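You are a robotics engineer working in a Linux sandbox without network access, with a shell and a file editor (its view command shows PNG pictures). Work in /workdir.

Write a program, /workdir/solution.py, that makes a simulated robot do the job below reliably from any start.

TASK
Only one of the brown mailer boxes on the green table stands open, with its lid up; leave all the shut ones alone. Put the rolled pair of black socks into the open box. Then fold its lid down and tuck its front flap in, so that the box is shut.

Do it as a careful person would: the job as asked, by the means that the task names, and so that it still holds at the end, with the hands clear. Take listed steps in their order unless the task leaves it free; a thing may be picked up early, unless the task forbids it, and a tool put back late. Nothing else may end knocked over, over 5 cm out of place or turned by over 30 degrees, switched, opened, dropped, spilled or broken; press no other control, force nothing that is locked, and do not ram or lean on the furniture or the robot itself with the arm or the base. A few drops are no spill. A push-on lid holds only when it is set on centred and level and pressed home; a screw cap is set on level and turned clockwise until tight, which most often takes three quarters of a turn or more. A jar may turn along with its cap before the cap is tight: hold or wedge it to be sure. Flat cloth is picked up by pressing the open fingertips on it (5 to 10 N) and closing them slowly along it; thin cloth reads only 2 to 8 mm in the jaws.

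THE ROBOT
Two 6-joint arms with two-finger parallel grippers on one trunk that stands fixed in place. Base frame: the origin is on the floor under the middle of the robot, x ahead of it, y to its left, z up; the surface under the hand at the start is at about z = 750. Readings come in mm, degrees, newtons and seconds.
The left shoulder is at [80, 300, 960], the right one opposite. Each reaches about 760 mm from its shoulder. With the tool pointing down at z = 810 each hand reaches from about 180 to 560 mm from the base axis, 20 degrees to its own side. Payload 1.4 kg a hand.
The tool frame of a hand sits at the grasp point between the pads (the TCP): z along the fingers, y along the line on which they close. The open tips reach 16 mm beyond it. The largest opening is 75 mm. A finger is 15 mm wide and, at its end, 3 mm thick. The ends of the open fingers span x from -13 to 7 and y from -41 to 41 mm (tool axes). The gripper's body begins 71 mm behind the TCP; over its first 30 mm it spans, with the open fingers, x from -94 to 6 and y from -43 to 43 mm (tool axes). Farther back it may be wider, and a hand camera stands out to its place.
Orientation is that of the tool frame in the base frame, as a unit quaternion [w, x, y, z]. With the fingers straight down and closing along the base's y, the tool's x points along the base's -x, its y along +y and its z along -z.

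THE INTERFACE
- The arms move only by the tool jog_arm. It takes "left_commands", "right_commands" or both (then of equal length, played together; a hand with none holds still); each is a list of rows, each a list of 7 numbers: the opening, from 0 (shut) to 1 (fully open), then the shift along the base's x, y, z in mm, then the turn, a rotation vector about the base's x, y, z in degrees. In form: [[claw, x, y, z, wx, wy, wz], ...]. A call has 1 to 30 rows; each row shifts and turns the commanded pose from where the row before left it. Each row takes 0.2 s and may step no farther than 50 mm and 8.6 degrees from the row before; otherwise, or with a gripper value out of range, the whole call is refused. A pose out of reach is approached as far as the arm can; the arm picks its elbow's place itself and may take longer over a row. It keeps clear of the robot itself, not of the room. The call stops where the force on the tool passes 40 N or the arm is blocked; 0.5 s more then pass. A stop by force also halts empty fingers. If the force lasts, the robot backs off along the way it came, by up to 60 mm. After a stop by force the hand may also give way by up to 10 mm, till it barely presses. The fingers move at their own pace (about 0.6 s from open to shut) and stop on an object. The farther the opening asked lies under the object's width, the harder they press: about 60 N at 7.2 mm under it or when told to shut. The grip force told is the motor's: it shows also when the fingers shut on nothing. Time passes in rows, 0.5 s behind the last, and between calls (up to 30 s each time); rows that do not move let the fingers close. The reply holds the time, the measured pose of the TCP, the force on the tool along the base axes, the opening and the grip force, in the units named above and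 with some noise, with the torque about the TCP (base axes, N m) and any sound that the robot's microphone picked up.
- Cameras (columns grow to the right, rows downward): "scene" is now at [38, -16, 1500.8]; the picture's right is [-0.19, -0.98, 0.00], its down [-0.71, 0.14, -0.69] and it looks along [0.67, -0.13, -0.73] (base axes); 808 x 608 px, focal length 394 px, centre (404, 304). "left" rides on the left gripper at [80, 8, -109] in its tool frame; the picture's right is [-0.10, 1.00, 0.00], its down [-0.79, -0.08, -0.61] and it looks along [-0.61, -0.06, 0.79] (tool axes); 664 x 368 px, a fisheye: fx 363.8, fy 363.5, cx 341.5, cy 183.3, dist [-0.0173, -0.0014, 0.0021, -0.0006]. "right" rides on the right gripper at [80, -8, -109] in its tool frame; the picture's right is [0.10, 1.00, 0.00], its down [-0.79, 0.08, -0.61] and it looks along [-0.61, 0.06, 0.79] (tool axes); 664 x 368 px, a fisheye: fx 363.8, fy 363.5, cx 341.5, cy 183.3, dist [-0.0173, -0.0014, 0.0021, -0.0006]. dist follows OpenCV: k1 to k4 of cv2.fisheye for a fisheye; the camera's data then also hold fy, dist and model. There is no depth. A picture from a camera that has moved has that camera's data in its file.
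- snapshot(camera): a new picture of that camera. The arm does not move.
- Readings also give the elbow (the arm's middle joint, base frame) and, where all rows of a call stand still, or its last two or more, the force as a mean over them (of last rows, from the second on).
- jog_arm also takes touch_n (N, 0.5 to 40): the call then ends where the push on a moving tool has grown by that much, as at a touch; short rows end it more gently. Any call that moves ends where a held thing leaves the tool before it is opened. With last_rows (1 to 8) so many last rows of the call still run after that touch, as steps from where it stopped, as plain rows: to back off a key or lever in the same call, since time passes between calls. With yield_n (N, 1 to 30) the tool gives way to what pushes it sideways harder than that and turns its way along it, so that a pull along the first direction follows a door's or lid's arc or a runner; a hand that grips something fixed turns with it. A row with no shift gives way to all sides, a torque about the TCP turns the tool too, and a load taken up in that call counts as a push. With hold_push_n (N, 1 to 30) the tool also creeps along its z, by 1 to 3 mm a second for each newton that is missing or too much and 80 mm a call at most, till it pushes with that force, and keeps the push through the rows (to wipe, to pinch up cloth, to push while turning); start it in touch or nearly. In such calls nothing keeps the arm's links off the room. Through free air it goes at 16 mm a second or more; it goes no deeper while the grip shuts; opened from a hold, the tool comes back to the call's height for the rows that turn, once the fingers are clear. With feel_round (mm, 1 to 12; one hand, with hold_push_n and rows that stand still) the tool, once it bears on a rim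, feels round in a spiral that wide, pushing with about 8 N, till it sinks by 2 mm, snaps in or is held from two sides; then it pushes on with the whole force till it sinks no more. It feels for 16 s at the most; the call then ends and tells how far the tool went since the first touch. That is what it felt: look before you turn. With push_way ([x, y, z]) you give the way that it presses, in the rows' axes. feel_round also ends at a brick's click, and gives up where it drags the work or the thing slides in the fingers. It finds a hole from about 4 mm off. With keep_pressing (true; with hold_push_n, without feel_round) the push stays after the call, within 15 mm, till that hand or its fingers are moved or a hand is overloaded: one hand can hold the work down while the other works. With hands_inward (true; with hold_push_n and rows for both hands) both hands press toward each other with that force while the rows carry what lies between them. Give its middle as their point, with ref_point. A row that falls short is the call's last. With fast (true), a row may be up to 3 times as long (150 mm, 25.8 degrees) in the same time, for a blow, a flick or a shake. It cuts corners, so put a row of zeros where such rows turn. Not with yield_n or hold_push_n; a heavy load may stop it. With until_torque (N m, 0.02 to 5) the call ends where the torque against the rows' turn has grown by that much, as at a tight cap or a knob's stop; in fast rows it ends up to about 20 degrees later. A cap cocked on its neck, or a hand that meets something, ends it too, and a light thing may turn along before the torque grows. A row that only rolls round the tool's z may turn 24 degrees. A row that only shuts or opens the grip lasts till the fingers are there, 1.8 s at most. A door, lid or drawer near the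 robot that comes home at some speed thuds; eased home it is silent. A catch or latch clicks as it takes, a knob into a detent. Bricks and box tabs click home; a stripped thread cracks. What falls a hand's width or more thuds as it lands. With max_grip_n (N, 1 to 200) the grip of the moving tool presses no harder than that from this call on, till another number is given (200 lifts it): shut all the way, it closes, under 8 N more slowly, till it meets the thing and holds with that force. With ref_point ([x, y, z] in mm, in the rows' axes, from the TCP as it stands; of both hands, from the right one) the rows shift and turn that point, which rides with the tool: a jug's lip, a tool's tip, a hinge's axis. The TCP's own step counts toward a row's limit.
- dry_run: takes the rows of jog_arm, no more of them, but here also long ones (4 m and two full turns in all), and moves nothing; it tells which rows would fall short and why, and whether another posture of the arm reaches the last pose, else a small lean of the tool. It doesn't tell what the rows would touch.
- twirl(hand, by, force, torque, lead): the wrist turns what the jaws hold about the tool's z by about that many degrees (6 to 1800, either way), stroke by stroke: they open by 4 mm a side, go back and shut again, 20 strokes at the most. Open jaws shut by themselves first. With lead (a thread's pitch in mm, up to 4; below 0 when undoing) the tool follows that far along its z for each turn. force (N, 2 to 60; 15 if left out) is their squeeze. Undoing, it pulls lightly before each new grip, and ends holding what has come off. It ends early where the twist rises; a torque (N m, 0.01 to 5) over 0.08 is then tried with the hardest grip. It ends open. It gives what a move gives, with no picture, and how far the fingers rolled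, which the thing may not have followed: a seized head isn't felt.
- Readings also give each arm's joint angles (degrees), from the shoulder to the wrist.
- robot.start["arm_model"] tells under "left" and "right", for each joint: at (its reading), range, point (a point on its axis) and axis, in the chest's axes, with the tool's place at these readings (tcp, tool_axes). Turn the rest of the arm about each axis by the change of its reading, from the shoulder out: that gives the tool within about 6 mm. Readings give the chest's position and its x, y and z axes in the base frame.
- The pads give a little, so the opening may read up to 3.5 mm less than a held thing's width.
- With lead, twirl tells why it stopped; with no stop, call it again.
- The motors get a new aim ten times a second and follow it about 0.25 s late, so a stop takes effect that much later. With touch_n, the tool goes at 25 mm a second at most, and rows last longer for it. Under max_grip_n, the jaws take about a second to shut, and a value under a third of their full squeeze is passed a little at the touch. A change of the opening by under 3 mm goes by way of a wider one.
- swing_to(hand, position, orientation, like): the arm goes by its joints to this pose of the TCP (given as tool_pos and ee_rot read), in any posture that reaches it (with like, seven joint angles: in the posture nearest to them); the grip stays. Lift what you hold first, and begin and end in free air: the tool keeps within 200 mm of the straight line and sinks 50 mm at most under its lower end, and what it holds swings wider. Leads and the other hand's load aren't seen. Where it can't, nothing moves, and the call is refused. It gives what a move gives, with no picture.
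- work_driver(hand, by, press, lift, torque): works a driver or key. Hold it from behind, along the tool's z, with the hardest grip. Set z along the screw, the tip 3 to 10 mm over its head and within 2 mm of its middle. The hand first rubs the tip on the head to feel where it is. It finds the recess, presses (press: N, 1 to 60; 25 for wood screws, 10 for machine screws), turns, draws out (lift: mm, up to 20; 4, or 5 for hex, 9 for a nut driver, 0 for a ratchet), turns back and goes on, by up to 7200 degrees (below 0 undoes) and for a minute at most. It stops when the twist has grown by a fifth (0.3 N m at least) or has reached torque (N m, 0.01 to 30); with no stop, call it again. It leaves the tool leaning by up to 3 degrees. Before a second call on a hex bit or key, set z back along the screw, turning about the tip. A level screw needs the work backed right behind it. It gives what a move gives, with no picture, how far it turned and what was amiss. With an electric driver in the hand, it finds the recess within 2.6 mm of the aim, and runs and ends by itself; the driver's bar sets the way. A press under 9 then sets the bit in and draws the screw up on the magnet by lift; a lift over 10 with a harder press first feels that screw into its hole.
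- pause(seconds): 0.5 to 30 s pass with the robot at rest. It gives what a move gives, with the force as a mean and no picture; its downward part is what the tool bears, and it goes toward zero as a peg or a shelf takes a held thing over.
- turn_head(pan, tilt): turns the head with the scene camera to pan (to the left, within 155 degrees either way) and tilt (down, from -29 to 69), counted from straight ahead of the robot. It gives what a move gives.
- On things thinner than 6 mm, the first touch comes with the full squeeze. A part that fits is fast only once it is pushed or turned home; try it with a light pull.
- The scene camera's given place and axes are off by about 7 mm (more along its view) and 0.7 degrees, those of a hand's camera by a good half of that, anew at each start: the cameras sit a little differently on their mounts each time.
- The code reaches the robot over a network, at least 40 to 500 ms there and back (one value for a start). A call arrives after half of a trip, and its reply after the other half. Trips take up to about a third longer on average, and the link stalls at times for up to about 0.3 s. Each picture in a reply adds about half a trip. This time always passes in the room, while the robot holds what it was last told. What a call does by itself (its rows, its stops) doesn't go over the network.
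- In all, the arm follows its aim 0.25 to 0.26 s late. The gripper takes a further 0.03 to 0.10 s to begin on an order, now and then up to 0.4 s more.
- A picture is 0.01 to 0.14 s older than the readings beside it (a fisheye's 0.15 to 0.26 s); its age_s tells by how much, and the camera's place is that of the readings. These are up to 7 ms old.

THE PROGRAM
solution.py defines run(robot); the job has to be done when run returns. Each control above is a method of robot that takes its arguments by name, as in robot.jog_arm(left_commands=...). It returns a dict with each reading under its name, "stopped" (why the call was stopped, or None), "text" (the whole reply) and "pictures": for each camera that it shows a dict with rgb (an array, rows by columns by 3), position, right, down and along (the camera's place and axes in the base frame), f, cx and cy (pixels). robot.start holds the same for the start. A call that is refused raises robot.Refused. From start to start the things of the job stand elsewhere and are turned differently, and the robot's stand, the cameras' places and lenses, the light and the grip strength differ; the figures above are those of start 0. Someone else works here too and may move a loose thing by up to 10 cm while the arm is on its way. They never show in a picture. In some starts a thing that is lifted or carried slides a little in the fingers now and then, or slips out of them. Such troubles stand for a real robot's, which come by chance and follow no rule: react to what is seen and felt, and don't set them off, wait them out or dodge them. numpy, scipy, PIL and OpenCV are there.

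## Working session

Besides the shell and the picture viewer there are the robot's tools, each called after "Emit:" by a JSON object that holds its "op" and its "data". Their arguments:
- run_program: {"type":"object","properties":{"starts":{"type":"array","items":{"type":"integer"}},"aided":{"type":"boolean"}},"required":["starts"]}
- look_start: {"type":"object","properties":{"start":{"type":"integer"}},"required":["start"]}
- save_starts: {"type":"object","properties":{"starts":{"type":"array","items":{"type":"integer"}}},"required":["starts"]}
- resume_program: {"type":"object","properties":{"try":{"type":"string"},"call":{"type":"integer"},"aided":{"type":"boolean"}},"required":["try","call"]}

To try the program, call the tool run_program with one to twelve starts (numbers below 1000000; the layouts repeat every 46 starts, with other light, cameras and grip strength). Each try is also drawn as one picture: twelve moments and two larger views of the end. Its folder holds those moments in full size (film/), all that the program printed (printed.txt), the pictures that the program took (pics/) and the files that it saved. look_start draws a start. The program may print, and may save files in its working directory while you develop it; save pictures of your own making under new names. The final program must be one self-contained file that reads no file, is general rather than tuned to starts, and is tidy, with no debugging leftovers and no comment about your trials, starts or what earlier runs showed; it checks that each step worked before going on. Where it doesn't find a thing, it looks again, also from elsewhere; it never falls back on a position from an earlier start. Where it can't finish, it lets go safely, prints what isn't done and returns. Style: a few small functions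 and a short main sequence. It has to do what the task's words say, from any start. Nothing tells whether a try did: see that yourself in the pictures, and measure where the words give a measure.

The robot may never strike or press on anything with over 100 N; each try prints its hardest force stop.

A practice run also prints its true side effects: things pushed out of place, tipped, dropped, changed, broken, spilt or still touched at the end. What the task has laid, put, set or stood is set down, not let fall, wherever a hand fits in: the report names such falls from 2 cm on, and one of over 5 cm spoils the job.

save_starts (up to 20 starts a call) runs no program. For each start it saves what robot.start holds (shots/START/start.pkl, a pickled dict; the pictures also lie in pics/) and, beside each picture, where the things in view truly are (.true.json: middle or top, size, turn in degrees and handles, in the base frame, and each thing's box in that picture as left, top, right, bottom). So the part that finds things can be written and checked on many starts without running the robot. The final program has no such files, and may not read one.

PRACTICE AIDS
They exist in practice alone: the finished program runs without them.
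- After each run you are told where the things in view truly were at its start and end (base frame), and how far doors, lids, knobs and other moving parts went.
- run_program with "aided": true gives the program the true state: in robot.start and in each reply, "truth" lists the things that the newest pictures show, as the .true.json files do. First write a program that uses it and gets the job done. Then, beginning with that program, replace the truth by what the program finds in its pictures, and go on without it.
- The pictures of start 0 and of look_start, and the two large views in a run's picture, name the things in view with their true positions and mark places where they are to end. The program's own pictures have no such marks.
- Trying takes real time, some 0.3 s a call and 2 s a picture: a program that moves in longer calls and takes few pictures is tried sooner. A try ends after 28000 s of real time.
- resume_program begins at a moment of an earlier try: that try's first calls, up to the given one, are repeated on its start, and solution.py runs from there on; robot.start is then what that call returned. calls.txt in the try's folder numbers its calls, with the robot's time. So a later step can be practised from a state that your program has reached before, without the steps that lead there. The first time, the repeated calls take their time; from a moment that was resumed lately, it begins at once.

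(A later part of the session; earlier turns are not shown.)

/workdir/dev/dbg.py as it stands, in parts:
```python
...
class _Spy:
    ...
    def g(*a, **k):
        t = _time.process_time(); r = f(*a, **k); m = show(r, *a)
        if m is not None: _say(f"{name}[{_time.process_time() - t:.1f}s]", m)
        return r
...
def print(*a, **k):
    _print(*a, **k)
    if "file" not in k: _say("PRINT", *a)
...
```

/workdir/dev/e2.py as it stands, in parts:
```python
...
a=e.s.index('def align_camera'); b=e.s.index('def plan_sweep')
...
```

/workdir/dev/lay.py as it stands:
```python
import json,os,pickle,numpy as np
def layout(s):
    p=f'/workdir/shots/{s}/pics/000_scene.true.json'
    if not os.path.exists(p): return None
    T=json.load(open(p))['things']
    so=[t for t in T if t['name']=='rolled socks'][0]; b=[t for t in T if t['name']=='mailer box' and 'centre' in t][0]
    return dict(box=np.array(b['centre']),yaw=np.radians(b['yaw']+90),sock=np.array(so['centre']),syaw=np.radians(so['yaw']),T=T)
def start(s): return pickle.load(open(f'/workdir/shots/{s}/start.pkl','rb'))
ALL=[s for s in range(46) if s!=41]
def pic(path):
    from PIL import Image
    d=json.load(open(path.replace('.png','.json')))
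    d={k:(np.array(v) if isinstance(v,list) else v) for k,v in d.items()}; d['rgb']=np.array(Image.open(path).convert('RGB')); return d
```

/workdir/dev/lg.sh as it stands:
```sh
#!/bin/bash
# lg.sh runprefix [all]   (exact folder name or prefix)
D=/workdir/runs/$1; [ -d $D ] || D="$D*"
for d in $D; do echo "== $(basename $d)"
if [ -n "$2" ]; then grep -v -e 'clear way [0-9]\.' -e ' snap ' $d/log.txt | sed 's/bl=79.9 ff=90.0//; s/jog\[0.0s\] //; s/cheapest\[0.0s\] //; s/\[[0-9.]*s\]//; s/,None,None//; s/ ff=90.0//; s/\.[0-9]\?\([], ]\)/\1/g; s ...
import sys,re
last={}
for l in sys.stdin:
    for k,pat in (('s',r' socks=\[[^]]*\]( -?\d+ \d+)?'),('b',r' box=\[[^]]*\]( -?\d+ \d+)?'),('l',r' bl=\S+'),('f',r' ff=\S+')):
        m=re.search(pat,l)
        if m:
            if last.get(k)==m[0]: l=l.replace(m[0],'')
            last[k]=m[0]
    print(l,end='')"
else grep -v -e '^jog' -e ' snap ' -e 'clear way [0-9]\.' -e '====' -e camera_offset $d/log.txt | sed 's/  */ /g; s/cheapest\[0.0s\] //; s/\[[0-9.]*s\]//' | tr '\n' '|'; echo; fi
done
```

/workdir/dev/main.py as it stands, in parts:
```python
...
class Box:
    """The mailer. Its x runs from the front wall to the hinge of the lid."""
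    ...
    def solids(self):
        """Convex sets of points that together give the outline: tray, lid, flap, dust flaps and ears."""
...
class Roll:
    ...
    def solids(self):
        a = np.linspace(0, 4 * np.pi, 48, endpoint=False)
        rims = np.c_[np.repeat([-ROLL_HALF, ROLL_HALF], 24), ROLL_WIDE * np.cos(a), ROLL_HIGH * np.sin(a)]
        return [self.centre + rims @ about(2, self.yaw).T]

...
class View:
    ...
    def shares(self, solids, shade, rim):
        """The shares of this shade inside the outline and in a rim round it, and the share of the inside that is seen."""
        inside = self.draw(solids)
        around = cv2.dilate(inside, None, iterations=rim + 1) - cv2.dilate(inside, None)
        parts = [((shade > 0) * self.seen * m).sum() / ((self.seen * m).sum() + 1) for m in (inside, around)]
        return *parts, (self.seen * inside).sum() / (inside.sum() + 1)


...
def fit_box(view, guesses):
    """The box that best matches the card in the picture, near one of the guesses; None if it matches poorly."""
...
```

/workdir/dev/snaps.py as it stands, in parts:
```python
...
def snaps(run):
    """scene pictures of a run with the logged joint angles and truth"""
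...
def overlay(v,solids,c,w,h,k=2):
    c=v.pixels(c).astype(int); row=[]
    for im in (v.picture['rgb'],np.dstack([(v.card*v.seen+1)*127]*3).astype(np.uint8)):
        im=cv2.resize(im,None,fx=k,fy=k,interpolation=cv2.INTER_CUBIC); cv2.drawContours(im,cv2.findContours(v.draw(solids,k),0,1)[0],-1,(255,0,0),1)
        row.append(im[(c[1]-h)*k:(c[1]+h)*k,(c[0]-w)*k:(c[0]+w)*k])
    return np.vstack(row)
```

Emit:
{"op": "run_program", "data": {"starts": [42,73,12,6,2,9], "aided": true}}

```text
start 42: the program ran to its end; ended at 236 s after 113 calls; force stops 2, the hardest at 40 N; side effects: none; picture: runs/020_start42/film.png
truly, at the start (base frame, mm): rolled socks middle [773.0, 192.0, 780.0], turned 101.0 degrees; mailer box top [553.0, -115.0, 753.0], turned -135.0 degrees; mailer box lid middle [641.0, -203.0, 979.0], turned to 79.9 degrees (shut 0.0, open 112.0); front flap middle [615.0, -176.0, 1166.0], turned to 90.0 degrees (shut 0.0, open 90.0); dust flap middle [500.0, -298.0, 971.0], turned to 0.0 degrees (shut 0.0, open 60.0); bagged grey top middle [310.0, -509.0, 783.0], turned -136.0 degrees; bagged light blue top middle [288.0, -530.0, 798.0], turned -133.0 degrees; bagged black top middle [334.0, -524.0, 764.0], turned -137.0 degrees; bagged rainbow top middle [300.0, -599.0, 815.0], turned -138.0 degrees; mailer box middle [554.0, -115.0, 792.0], turned -135.0 degrees; bagged orange sweatshirt middle [499.0, -683.0, 775.0], turned -138.0 degrees
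truly, at the end (base frame, mm): rolled socks middle [565.0, -77.0, 780.0]; mailer box lid middle [554.0, -115.0, 832.0], turned to -0.0 degrees (shut 0.0, open 112.0); front flap middle [449.0, -10.0, 793.0], turned to 0.1 degrees (shut 0.0, open 90.0); bagged light blue top middle [288.0, -530.0, 798.0], turned -133.0 degrees; bagged grey top middle [310.0, -509.0, 783.0], turned -136.0 degrees; bagged rainbow top middle [300.0, -599.0, 815.0], turned -138.0 degrees; bagged black top middle [334.0, -524.0, 764.0], turned -137.0 degrees; dust flap middle [437.0, -236.0, 798.0], turned to 1.0 degrees (shut 0.0, open 60.0); bagged yellow top middle [475.0, -724.0, 797.0], turned -147.0 degrees; bagged orange sweatshirt middle [499.0, -683.0, 775.0], turned -138.0 degrees
truly, parts that move: mailer box lid turns from 0 (shut) to 112 (open) degrees: 79.9 at the start, -0 to 79.9 on the way, -0 at the end; front flap turns from 0 (shut) to 90 (open) degrees: 90 at the start, 0.1 to 90 on the way, 0.1 at the end; dust flap turns from 0 (shut) to 60 (open) degrees: 0 at the start, 0 to 1 on the way, 1 at the end; dust flap turns from 0 (shut) to 60 (open) degrees: 0 at the start, 0 to 0.3 on the way, 0.3 at the end; dust flap turns from 0 (shut) to 60 (open) degrees: 0 at the start, 0 to 0 on the way, 0 at the end; front flap turns from 0 (shut) to 90 (open) degrees: 90 at the start, 90 to 90 on the way, 90 at the end; front flap turns from 0 (shut) to 90 (open) degrees: 0 at the start, 0 to 0 on the way, 0 at the end; front flap turns from 0 (shut) to 90 (open) degrees: 0 at the start, 0 to 0 on the way, 0 at the end
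stow_socks: the left arm stopped in row 1 (left hand): the force on the tool passed its limit at 40 N (the readings are from after the stop); the commanded pose is now the measured one
stow_socks: the left arm stopped in row 3 (left hand): the force on the tool passed its limit at 40 N (the readings are from after the stop); the commanded pose is now the measured one
The socks are in the box and the box is shut.

start 73: the program ran to its end; ended at 225 s after 88 calls; force stops 1, the hardest at 40 N; side effects: none; picture: runs/020_start73/film.png
truly, at the start (base frame, mm): rolled socks middle [786.0, 267.0, 780.0], turned -108.0 degrees; mailer box top [537.0, -41.0, 753.0], turned -132.0 degrees; mailer box lid middle [631.0, -124.0, 979.0], turned to 79.9 degrees (shut 0.0, open 112.0); front flap middle [603.0, -99.0, 1166.0], turned to 90.0 degrees (shut 0.0, open 90.0); dust flap middle [496.0, -227.0, 971.0], turned to 0.0 degrees (shut 0.0, open 60.0); bagged grey top middle [380.0, -509.0, 783.0], turned -136.0 degrees; bagged light blue top middle [359.0, -530.0, 798.0], turned -133.0 degrees; bagged black top middle [405.0, -524.0, 764.0], turned -137.0 degrees; bagged rainbow top middle [370.0, -599.0, 815.0], turned -138.0 degrees; mailer box middle [538.0, -42.0, 792.0], turned -132.0 degrees; bagged orange sweatshirt middle [570.0, -683.0, 775.0], turned -138.0 degrees; dust flap middle [717.0, 23.0, 971.0], turned to 0.0 degrees (shut 0.0, open 60.0)
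truly, at the end (base frame, mm): rolled socks middle [464.0, 16.0, 779.0]; mailer box lid middle [540.0, -39.0, 832.0], turned to -0.0 degrees (shut 0.0, open 112.0); front flap middle [429.0, 60.0, 793.0], turned to 0.1 degrees (shut 0.0, open 90.0); bagged light blue top middle [359.0, -530.0, 798.0], turned -133.0 degrees; bagged grey top middle [380.0, -509.0, 783.0], turned -136.0 degrees; bagged rainbow top middle [370.0, -599.0, 815.0], turned -138.0 degrees; bagged black top middle [405.0, -524.0, 764.0], turned -137.0 degrees; dust flap middle [430.0, -165.0, 798.0], turned to 1.0 degrees (shut 0.0, open 60.0)
truly, parts that move: mailer box lid turns from 0 (shut) to 112 (open) degrees: 79.9 at the start, -0 to 79.9 on the way, -0 at the end; front flap turns from 0 (shut) to 90 (open) degrees: 90 at the start, -0 to 90 on the way, 0.1 at the end; dust flap turns from 0 (shut) to 60 (open) degrees: 0 at the start, 0 to 0 on the way, 0 at the end; dust flap turns from 0 (shut) to 60 (open) degrees: 0 at the start, 0 to 0.1 on the way, 0.1 at the end; dust flap turns from 0 (shut) to 60 (open) degrees: 0 at the start, 0 to 1 on the way, 1 at the end; dust flap turns from 0 (shut) to 60 (open) degrees: 0.1 at the start, 0.1 to 0.1 on the way, 0.1 at the end; dust flap turns from 0 (shut) to 60 (open) degrees: 0.3 at the start, 0.3 to 0.5 on the way, 0.5 at the end; dust flap turns from 0 (shut) to 60 (open) degrees: 0.3 at the start, 0.3 to 0.5 on the way, 0.5 at the end
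stow_socks: the left arm stopped in row 1 (left hand): the force on the tool passed its limit at 40 N (the readings are from after the stop); the commanded pose is now the measured one
The socks are in the box and the box is shut.

start 12: the program ran to its end; ended at 212 s after 76 calls; force stops 0; side effects: none; picture: runs/020_start12/film.png
truly, at the start (base frame, mm): rolled socks middle [266.0, 616.0, 780.0], turned 162.0 degrees; mailer box top [383.0, 260.0, 753.0], turned -90.0 degrees; mailer box lid middle [508.0, 260.0, 979.0], turned to 79.9 degrees (shut 0.0, open 112.0); front flap middle [471.0, 260.0, 1166.0], turned to 90.0 degrees (shut 0.0, open 90.0); bagged light blue top middle [579.0, -222.0, 798.0], turned -88.0 degrees; bagged grey top middle [579.0, -191.0, 783.0], turned -91.0 degrees; bagged rainbow top middle [635.0, -262.0, 815.0], turned -93.0 degrees; bagged black top middle [607.0, -184.0, 764.0], turned -92.0 degrees; dust flap middle [475.0, 427.0, 971.0], turned to 0.0 degrees (shut 0.0, open 60.0); dust flap middle [475.0, 93.0, 971.0], turned to 0.0 degrees (shut 0.0, open 60.0); mailer box middle [384.0, 260.0, 792.0], turned -90.0 degrees; bagged navy top middle [617.0, 677.0, 782.0], turned -88.0 degrees; dress on a hanger middle [466.0, -728.0, 803.0], turned 89.0 degrees
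truly, at the end (base frame, mm): rolled socks middle [370.0, 265.0, 780.0]; mailer box lid middle [387.0, 261.0, 832.0], turned to -0.0 degrees (shut 0.0, open 112.0); front flap middle [198.0, 259.0, 841.0], turned to 109.4 degrees (shut 0.0, open 90.0); dust flap middle [388.0, 428.0, 798.0], turned to 1.0 degrees (shut 0.0, open 60.0); mailer box middle [387.0, 261.0, 792.0], turned -89.0 degrees; dust flap middle [391.0, 93.0, 798.0], turned to 1.0 degrees (shut 0.0, open 60.0); dress on a hanger middle [466.0, -728.0, 803.0], turned 89.0 degrees; bagged light blue top middle [579.0, -222.0, 798.0], turned -88.0 degrees
truly, parts that move: mailer box lid turns from 0 (shut) to 112 (open) degrees: 79.9 at the start, -0 to 79.9 on the way, -0 at the end; front flap turns from 0 (shut) to 90 (open) degrees: 90 at the start, 90 to 109.4 on the way, 109.4 at the end; dust flap turns from 0 (shut) to 60 (open) degrees: 0 at the start, 0 to 0.2 on the way, 0.2 at the end; dust flap turns from 0 (shut) to 60 (open) degrees: 0 at the start, 0 to 0.2 on the way, 0.2 at the end; dust flap turns from 0 (shut) to 60 (open) degrees: 0 at the start, 0 to 1 on the way, 1 at the end; dust flap turns from 0 (shut) to 60 (open) degrees: 0.3 at the start, 0.3 to 0.5 on the way, 0.5 at the end; dust flap turns from 0 (shut) to 60 (open) degrees: 0.3 at the start, 0.3 to 0.5 on the way, 0.5 at the end; dust flap turns from 0 (shut) to 60 (open) degrees: 1 at the start, 1 to 1 on the way, 1 at the end
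tuck_flap: the box does not show where and how it should
tuck_flap: the box does not show where and how it should
tuck_flap: the box does not show where and how it should
Not done: tuck flap

start 6: the program ran to its end; ended at 173 s after 84 calls; force stops 0; side effects: none; picture: runs/020_start6/film.png
truly, at the start (base frame, mm): rolled socks middle [448.0, 265.0, 780.0], turned 45.0 degrees; mailer box top [557.0, -86.0, 753.0], turned -93.0 degrees; mailer box lid middle [682.0, -94.0, 979.0], turned to 79.9 degrees (shut 0.0, open 112.0); front flap middle [644.0, -91.0, 1166.0], turned to 90.0 degrees (shut 0.0, open 90.0); dust flap middle [639.0, -259.0, 971.0], turned to 0.0 degrees (shut 0.0, open 60.0); mailer box middle [558.0, -86.0, 792.0], turned -93.0 degrees; dust flap middle [659.0, 75.0, 971.0], turned to 0.0 degrees (shut 0.0, open 60.0); bagged navy top middle [817.0, 327.0, 782.0], turned -88.0 degrees
truly, at the end (base frame, mm): rolled socks middle [505.0, -51.0, 780.0]; mailer box lid middle [561.0, -84.0, 832.0], turned to -0.0 degrees (shut 0.0, open 112.0); front flap middle [413.0, -74.0, 793.0], turned to 0.1 degrees (shut 0.0, open 90.0); dust flap middle [552.0, -252.0, 798.0], turned to 1.0 degrees (shut 0.0, open 60.0)
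truly, parts that move: mailer box lid turns from 0 (shut) to 112 (open) degrees: 79.9 at the start, -0 to 79.9 on the way, -0 at the end; front flap turns from 0 (shut) to 90 (open) degrees: 90 at the start, 0 to 90 on the way, 0.1 at the end; dust flap turns from 0 (shut) to 60 (open) degrees: 0 at the start, 0 to 0.1 on the way, 0.1 at the end; dust flap turns from 0 (shut) to 60 (open) degrees: 0 at the start, 0 to 0.2 on the way, 0.2 at the end; dust flap turns from 0 (shut) to 60 (open) degrees: 0 at the start, 0 to 1 on the way, 1 at the end; dust flap turns from 0 (shut) to 60 (open) degrees: 0.2 at the start, 0.2 to 0.2 on the way, 0.2 at the end; dust flap turns from 0 (shut) to 60 (open) degrees: 0.3 at the start, 0.3 to 0.7 on the way, 0.7 at the end; dust flap turns from 0 (shut) to 60 (open) degrees: 0.3 at the start, 0.3 to 0.4 on the way, 0.4 at the end
stow_socks: the socks do not lie where they were seen
The socks are in the box and the box is shut.

start 2: the program ran to its end; ended at 154 s after 70 calls; force stops 0; side effects: none; picture: runs/020_start2/film.png
truly, at the start (base frame, mm): rolled socks middle [363.0, 153.0, 780.0], turned 136.0 degrees; mailer box top [544.0, -8.0, 753.0], turned -45.0 degrees; mailer box lid middle [632.0, 81.0, 979.0], turned to 79.9 degrees (shut 0.0, open 112.0); front flap middle [606.0, 54.0, 1166.0], turned to 90.0 degrees (shut 0.0, open 90.0); dust flap middle [491.0, 176.0, 971.0], turned to 0.0 degrees (shut 0.0, open 60.0); bagged navy top middle [418.0, 455.0, 782.0], turned -43.0 degrees; bagged checked shirt middle [446.0, 504.0, 763.0], turned -44.0 degrees; mailer box middle [544.0, -7.0, 792.0], turned -45.0 degrees; front flap middle [592.0, 649.0, 877.0], turned to 0.0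 degrees (shut 0.0, open 90.0); front flap middle [590.0, 643.0, 961.0], turned to 0.0 degrees (shut 0.0, open 90.0); front flap middle [594.0, 647.0, 793.0], turned to 0.0 degrees (shut 0.0, open 90.0); dust flap middle [727.0, -61.0, 971.0], turned to 0.0 degrees (shut 0.0, open 60.0); front flap middle [591.0, 638.0, 1045.0], turned to 0.0 degrees (shut 0.0, open 90.0)
truly, at the end (base frame, mm): rolled socks middle [561.0, -21.0, 777.0]; mailer box lid middle [555.0, -7.0, 832.0], turned to -0.0 degrees (shut 0.0, open 112.0); front flap middle [451.0, -114.0, 793.0], turned to 0.1 degrees (shut 0.0, open 90.0); bagged navy top middle [418.0, 455.0, 782.0], turned -43.0 degrees; bagged checked shirt middle [446.0, 504.0, 763.0], turned -44.0 degrees; dust flap middle [437.0, 111.0, 798.0], turned to 0.9 degrees (shut 0.0, open 60.0); front flap middle [590.0, 643.0, 961.0], turned to 0.0 degrees (shut 0.0, open 90.0); front flap middle [591.0, 638.0, 1045.0], turned to 0.0 degrees (shut 0.0, open 90.0); front flap middle [592.0, 649.0, 877.0], turned to 0.0 degrees (shut 0.0, open 90.0); front flap middle [602.0, 635.0, 1129.0], turned to 0.0 degrees (shut 0.0, open 90.0)
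truly, parts that move: mailer box lid turns from 0 (shut) to 112 (open) degrees: 79.9 at the start, -0 to 79.9 on the way, -0 at the end; front flap turns from 0 (shut) to 90 (open) degrees: 90 at the start, 90 to 90 on the way, 90 at the end; dust flap turns from 0 (shut) to 60 (open) degrees: 0 at the start, 0 to 0.2 on the way, 0.2 at the end; front flap turns from 0 (shut) to 90 (open) degrees: 0 at the start, 0 to 0 on the way, 0 at the end; front flap turns from 0 (shut) to 90 (open) degrees: 0 at the start, 0 to 0 on the way, 0 at the end; front flap turns from 0 (shut) to 90 (open) degrees: 0 at the start, 0 to 0 on the way, 0 at the end; dust flap turns from 0 (shut) to 60 (open) degrees: 0 at the start, 0 to 0.2 on the way, 0.2 at the end; front flap turns from 0 (shut) to 90 (open) degrees: 0 at the start, 0 to 0 on the way, 0 at the end
The socks are in the box and the box is shut.

start 9: the program ran to its end; ended at 161 s after 74 calls; force stops 0; side effects: none; picture: runs/020_start9/film.png
truly, at the start (base frame, mm): rolled socks middle [694.0, 100.0, 780.0], turned 128.0 degrees; mailer box top [532.0, -94.0, 753.0], turned -135.0 degrees; mailer box lid middle [621.0, -182.0, 979.0], turned to 79.9 degrees (shut 0.0, open 112.0); front flap middle [594.0, -156.0, 1166.0], turned to 90.0 degrees (shut 0.0, open 90.0); dust flap middle [479.0, -278.0, 971.0], turned to 0.0 degrees (shut 0.0, open 60.0); bagged grey top middle [380.0, -580.0, 783.0], turned -136.0 degrees; bagged light blue top middle [359.0, -601.0, 798.0], turned -133.0 degrees; mailer box middle [533.0, -95.0, 792.0], turned -135.0 degrees; bagged black top middle [405.0, -594.0, 764.0], turned -137.0 degrees; bagged rainbow top middle [370.0, -669.0,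 815.0], turned -138.0 degrees
truly, at the end (base frame, mm): rolled socks middle [572.0, -138.0, 780.0]; mailer box lid middle [532.0, -96.0, 832.0], turned to -0.0 degrees (shut 0.0, open 112.0); front flap middle [426.0, 8.0, 793.0], turned to 0.1 degrees (shut 0.0, open 90.0); bagged light blue top middle [359.0, -601.0, 798.0], turned -133.0 degrees; bagged grey top middle [380.0, -580.0, 783.0], turned -136.0 degrees; bagged rainbow top middle [370.0, -669.0, 815.0], turned -138.0 degrees; dust flap middle [416.0, -217.0, 798.0], turned to 1.0 degrees (shut 0.0, open 60.0); bagged black top middle [405.0, -594.0, 764.0], turned -137.0 degrees
truly, parts that move: mailer box lid turns from 0 (shut) to 112 (open) degrees: 79.9 at the start, -0 to 79.9 on the way, -0 at the end; front flap turns from 0 (shut) to 90 (open) degrees: 90 at the start, -0 to 90 on the way, 0.1 at the end; dust flap turns from 0 (shut) to 60 (open) degrees: 0 at the start, 0 to 1 on the way, 1 at the end; dust flap turns from 0 (shut) to 60 (open) degrees: 0 at the start, 0 to 0 on the way, 0 at the end; dust flap turns from 0 (shut) to 60 (open) degrees: 0 at the start, 0 to 0 on the way, 0 at the end; dust flap turns from 0 (shut) to 60 (open) degrees: 0 at the start, 0 to 0 on the way, 0 at the end; dust flap turns from 0 (shut) to 60 (open) degrees: 0 at the start, 0 to 0.3 on the way, 0.3 at the end; dust flap turns from 0 (shut) to 60 (open) degrees: 0.1 at the start, 0.1 to 0.4 on the way, 0.4 at the end
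The socks are in the box and the box is shut.
```

```bash
cd /workdir/dev; python3 sm.py 020
```

```text
020_start12 B390,263,-90,80,85 Rnone R271,628 l6 r.80:258,634 r.89:260,634 A-11,6 r.83:260,630 r.88:260,630 r.75:254,622 r.83:253,622 r.82:252,620 r.91:252,620 w34 B380,268,-90,80,87 B380,269,-90,81,104 R370,275 #52:thud(e4) B384,269,-89,0,80 c_flap_21.5 Bnone <<tuck_flap: the box does not show where and how it should>> c_flap_21.5 Bnone <<tuck_flap: the box does not show where and how it should>> c_flap_21.5 Bnone <<tuck_flap: the box does not show where and how it should>> <<Not done: tuck flap>>
020_start2 B547,-2,-45,80,90 R375,164 l-30 r.93:366,155 r.93:366,155 A-10,-9 r.89:369,153 r.89:368,153 r.92:364,150 r.92:364,149 w31 w28 B542,-10,-46,80,88 R565,-23 #45:thud(e5) B540,-13,-46,0,83 #63:thud(e19) B553,-9,-45,-2,3 OK
020_start42 B555,-118,-134,79,89 R774,199 c_box_5.2 l-42 c_socks_5.1 r.65:772,198 r.76:774,194 A0,-5 c_socks_5.3 r.77:766,186 r.87:766,186 c_socks_5.4 r.79:768,185 r.79:768,187 c_socks_5.4 #25: stopped in row 1 (left hand): the force on the tool passed its limit at 40 N (the readings are from after the stop) <<stow_socks: the left arm stopped in row 1 (left hand): the force on the tool passed its limit at 40 N (the readings are from after the stop); the commanded pose is now the measured one>> R776,173 c_box_5.8 l-36 c_socks_5.5 r.67:772,178 r.79:776,175 A0,2 c_socks_5.3 r.68:776,174 r.89:776,174 c_socks_5.8 r.75:793,156 r.85:794,155 c_socks_9.8 r.82:795,146 r.89:796,144 c_socks_10.9 r.76:799,139 r.88:800,137 #50: stopped in row 3 (left hand): the force on the tool passed its limit at 40 N (the readings are from after the stop) <<stow_socks: the left arm stopped in row 3 (left hand): the force on the tool passed its limit at 40 N (the readings are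 from after the stop); the commanded pose is now the measured one>> R805,132 c_box_13.7 l6 c_socks_13.2 r.73:809,125 r.85:807,125 A2,-7 c_socks_14.5 r.87:804,125 r.82:803,126 c_socks_13.5 r.86:806,134 r.84:806,134 w23 R573,-85 #92:thud(e8) B554,-119,-134,-2,85 #107:thud(e15) B556,-121,-134,-2,0 OK
020_start6 B545,-84,-94,80,90 R445,274 l6 r.91:448,256 r.88:448,257 A3,-18 r.01:446,398 r.00:372,289 <<stow_socks: the socks do not lie where they were seen>> R496,205 l0 r.96:497,202 r.92:497,203 A1,-3 r.96:496,208 r.94:496,208 r.95:486,217 r.94:487,217 r.94:486,216 r.93:486,217 w33 B551,-99,-94,79,94 R506,-67 c_down_7.2 #61:thud(e4) B547,-98,-94,0,76 #78:thud(e12) B552,-96,-94,-1,-3 OK
020_start73 B543,-50,-131,81,95 B541,-51,-131,81,108 R790,259 c_box_6.5 l-18 c_socks_6.4 r.89:779,264 r.89:786,268 A-11,5 c_socks_5.5 r.88:782,270 r.92:782,271 c_socks_5.6 #21: stopped in row 1 (left hand): the force on the tool passed its limit at 40 N (the readings are from after the stop) <<stow_socks: the left arm stopped in row 1 (left hand): the force on the tool passed its limit at 40 N (the readings are from after the stop); the commanded pose is now the measured one>> R818,249 c_box_13.0 l-12 c_socks_13.0 r.68:811,262 r.88:811,262 A-7,14 c_socks_11.4 r.85:815,257 r.89:816,255 c_socks_12.2 r.85:815,256 r.90:817,255 c_socks_13.4 r.79:824,254 r.91:824,254 w21 w18 B526,-36,-131,82,106 R457,16 B526,-36,-131,81,113 #63:thud(e5) B526,-32,-132,-1,81 #81:thud(e22) B528,-33,-132,-1,2 OK
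020_start9 B540,-95,-136,81,82 R715,102 l-48 r.85:702,97 r.77:706,94 A-12,-5 r.90:682,87 r.83:697,59 c_socks_7.1 r.88:670,85 r.85:670,83 c_socks_9.4 r.87:670,86 r.83:670,84 c_socks_9.1 r.69:673,87 r.75:670,84 w33 B523,-104,-135,80,85 R573,-148 #51:thud(e4) B522,-100,-135,0,80 #68:thud(e23) B523,-101,-135,0,-4 OK
```

```bash
cd /workdir/dev; ./lg.sh 020_start42 all | grep -e '^ *#' | cut -c1-130 | sed -n 5,28p; ./lg.sh 020_start73 all | grep -e '^ *#' | cut -c1-130 | sed -n 5,26p
```

```text
#12 l t=25 n=28 at=[753 221 951] err=[-3 4 6] 0 q=[-3 55 57 5 29 77] F=[-2 1 0] w=74
#13 l t=27 n=7 at=[722 268 838] err=[3 -1 10] 0 q=[2 59 70 -3 34 82] F=[1 0 0] w=74
#16 l t=31 n=6 at=[741 225 821] err=[-1 2 5] 0 q=[-2 65 64 -6 32 80] F=[-12 0 2] w=74 socks=[768 189 774]
#17 l t=32 n=1 at=[747 221 830] err=[0 2 8] 0 q=[-2 66 61 -4 31 80] F=[-11 0 3] w=74 socks=[771 189 774]
#20 l t=35 n=2 at=[741 210 818] err=[0 -3 6] 0 q=[-2 68 57 1 39 87] F=[-14 0 3] w=74
#21 l t=36 n=1 at=[742 218 818] err=[0 -2 5] 0 q=[-1 68 57 2 39 87] F=[-10 0 2] w=74
#24 l t=40 n=5 at=[774 191 808] err=[4 2 15] 1 q=[-3 82 33 10 37 85] F=[-14 1 3] w=74 socks=[781 172 775]
 #25 !! [] stopped in row 1 (left hand): the force on the tool passed its limit at 40 N (the readings are from after the stop); th
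#26 l t=42 n=2 at=[743 212 804] err=[-2 -1 -11] 1 q=[-2 70 55 2 38 86] F=[12 0 -2] w=74 socks=[782 172 775]
#27 l t=44 n=6 at=[745 212 905] err=[-1 -1 -14] 1 q=[-1 58 62 -1 39 86] F=[9 0 -1] w=74
#28 l t=51 n=30 at=[233 418 973] err=[0 0 -5] 0 q=[35 -14 116 67 1 0] F=[4 1 2] w=74
#31 l t=61 n=28 at=[754 195 946] err=[-2 5 0] 1 q=[-7 55 58 2 22 77] F=[-12 2 0] w=74
#32 l t=63 n=7 at=[716 235 836] err=[0 -3 4] 0 q=[-3 56 76 -9 25 81] F=[-6 -1 2] w=74
#35 l t=67 n=5 at=[744 203 824] err=[0 1 2] 0 q=[-6 65 61 -3 24 80] F=[-11 1 1] w=74
#36 l t=68 n=1 at=[746 199 825] err=[-1 2 0] 0 q=[-6 66 60 -2 23 80] F=[-5 1 0] w=74
#39 l t=72 n=5 at=[778 178 800] err=[-1 4 -2] 0 q=[-8 80 39 3 22 79] F=[-3 2 2] w=74 socks=[790 153 777]
#40 l t=73 n=1 at=[781 175 806] err=[0 3 0] 0 q=[-8 80 37 3 22 79] F=[1 0 -1] w=74 socks=[797 151 777]
#43 l t=76 n=2 at=[789 161 806] err=[0 6 2] 0 q=[-9 82 36 -3 20 80] F=[-10 2 3] w=74 socks=[802 143 777]
#44 l t=77 n=1 at=[788 159 802] err=[0 6 0] 0 q=[-10 83 37 -3 20 80] F=[-6 2 2] w=74 socks=[800 143 778]
#47 l t=81 n=2 at=[792 149 804] err=[0 7 -1] 1 q=[-10 85 33 -4 23 83] F=[-17 3 4] w=74 socks=[804 134 779]
 #50 !! [] stopped in row 3 (left hand): the force on the tool passed its limit at 40 N (the readings are from after the stop); th
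#51 l t=86 n=3 at=[764 166 802] err=[-2 -3 -10] 1 q=[-8 74 58 -19 25 83] F=[12 -1 -4] w=74 socks=[805 130 779]
#52 l t=88 n=6 at=[766 167 911] err=[0 -2 -8] 1 q=[-8 62 65 -22 25 83] F=[12 -2 -3] w=74
#54 l t=95 n=32 at=[236 415 980] err=[3 -2 1] 1 q=[34 -14 114 69 1 0] F=[3 1 1] w=74
#12 l t=30 n=25 at=[764 253 953] err=[-1 0 5] 0 q=[-1 55 59 -1 -4 -81] F=[2 0 0] w=74
#13 l t=32 n=7 at=[708 228 831] err=[0 0 -7] 1 q=[-4 55 81 -14 -6 -82] F=[7 0 -1] w=74
#16 l t=37 n=5 at=[744 257 853] err=[0 -1 8] 1 q=[0 61 63 -1 -2 -78] F=[-15 0 2] w=74
#17 l t=38 n=2 at=[744 258 840] err=[2 -2 11] 0 q=[0 62 63 -2 -2 -78] F=[-7 0 2] w=74
#20 l t=43 n=6 at=[787 266 817] err=[6 -2 21] 2 q=[1 80 35 7 1 -77] F=[-15 0 4] w=74 socks=[817 257 777]
 #21 !! [] stopped in row 1 (left hand): the force on the tool passed its limit at 40 N (the readings are from after the stop); th
#22 l t=46 n=2 at=[745 266 808] err=[-3 0 -12] 1 q=[1 67 61 -2 0 -77] F=[13 0 -2] w=74
#23 l t=48 n=5 at=[744 266 902] err=[-3 0 -17] 2 q=[1 55 67 -5 1 -77] F=[2 0 0] w=74
#24 l t=54 n=24 at=[232 419 972] err=[0 1 -6] 0 q=[34 -14 116 67 -1 -1] F=[3 1 2] w=74
#28 l t=68 n=34 at=[774 265 940] err=[-5 3 -2] 1 q=[-2 57 67 -19 16 91] F=[-13 0 2] w=74
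#29 l t=71 n=7 at=[729 303 828] err=[-1 0 1] 1 q=[2 60 83 -30 20 93] F=[2 0 1] w=74
#32 l t=75 n=5 at=[767 287 829] err=[-3 3 0] 2 q=[1 68 66 -20 25 95] F=[-9 0 2] w=74
#33 l t=77 n=1 at=[769 282 830] err=[-3 2 1] 2 q=[1 68 65 -20 24 95] F=[-12 0 3] w=74
#36 l t=81 n=1 at=[767 276 824] err=[-2 2 -1] 1 q=[0 68 63 -14 24 96] F=[0 0 0] w=74
#39 l t=86 n=5 at=[803 260 807] err=[-3 3 -1] 1 q=[-1 83 40 -9 24 95] F=[-16 0 3] w=74 socks=[813 258 775]
#42 l t=90 n=3 at=[810 259 799] err=[8 2 37] 5 q=[-1 87 35 -11 23 95] F=[-14 0 8] w=74 socks=[825 254 777]
#43 l t=101 n=16 at=[807 259 784] err=[5 1 21] 4 q=[-1 89 35 -11 24 95] F=[-1 0 1] w=20 socks=[823 253 773]
#44 l t=104 n=10 at=[799 260 916] err=[-4 1 -31] 1 q=[-1 67 50 -9 24 95] F=[0 0 -3] w=17 socks=[821 252 899]
#45 l t=110 n=21 at=[485 1 896] err=[-4 1 -17] 0 q=[-36 49 53 64 10 71] F=[4 -3 -1] w=17 socks=[488 7 878]
#48 l t=116 n=6 at=[484 0 794] err=[-4 0 -4] 1 q=[-37 61 53 58 10 70] F=[-3 1 0] w=17 socks=[487 9 781]
#49 l t=117 n=4 at=[491 -4 784] err=[2 -4 13] 3 q=[-37 61 54 55 10 70] F=[1 0 6] w=17 socks=[491 5 776]
#50 l t=119 n=1 at=[489 -2 788] err=[0 -3 3] 2 q=[-37 61 54 56 10 70] F=[-1 1 2] w=17 socks=[490 6 777]
```

```bash
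cd /workdir/dev; cat > t37.py <<'E'
from snaps import *
import sys
S=list(snaps('../runs/'+sys.argv[1])); ims=[]
for k in map(int,sys.argv[2:]):
    f,v,T=S[k]; g=Box(*T['box'][:2],np.radians(T['box'][2]+90),T['lid'],80 if T['flap']>60 else 0); b=fit_box(v,[g]); print(f,T,b, v.shares((b or g).solids(),v.card,5))
    ims.append(overlay(v,(b or g).solids(),g.origin,150,105))
cv2.imwrite('/workdir/pics/a.png',np.hstack(ims)[:,:,::-1])
E
python3 t37.py 020_start12 -4 -1
```

```text
../runs/020_start12/pics/069_scene.png {'box': [387.0, 261.0, -89.0], 'sock': array([370., 265., 780.]), 'lid': 0.2, 'flap': 0.0} Box(x=np.float64(342.2433045864008), y=np.float64(264.6145612214439), yaw=np.float64(0.01079075865613136), lid=np.float64(0.4344030639527333), flap=np.float64(0.04383428286504695)) (np.float32(0.9952771), np.float32(0.2302425), np.float64(0.8684406779661017))
../runs/020_start12/pics/093_scene.png {'box': [387.0, 261.0, -89.0], 'sock': array([370., 265., 780.]), 'lid': -0.0, 'flap': 0.0} None (np.float32(0.9961552), np.float32(0.6119674), np.float64(0.10210639057479472))
```

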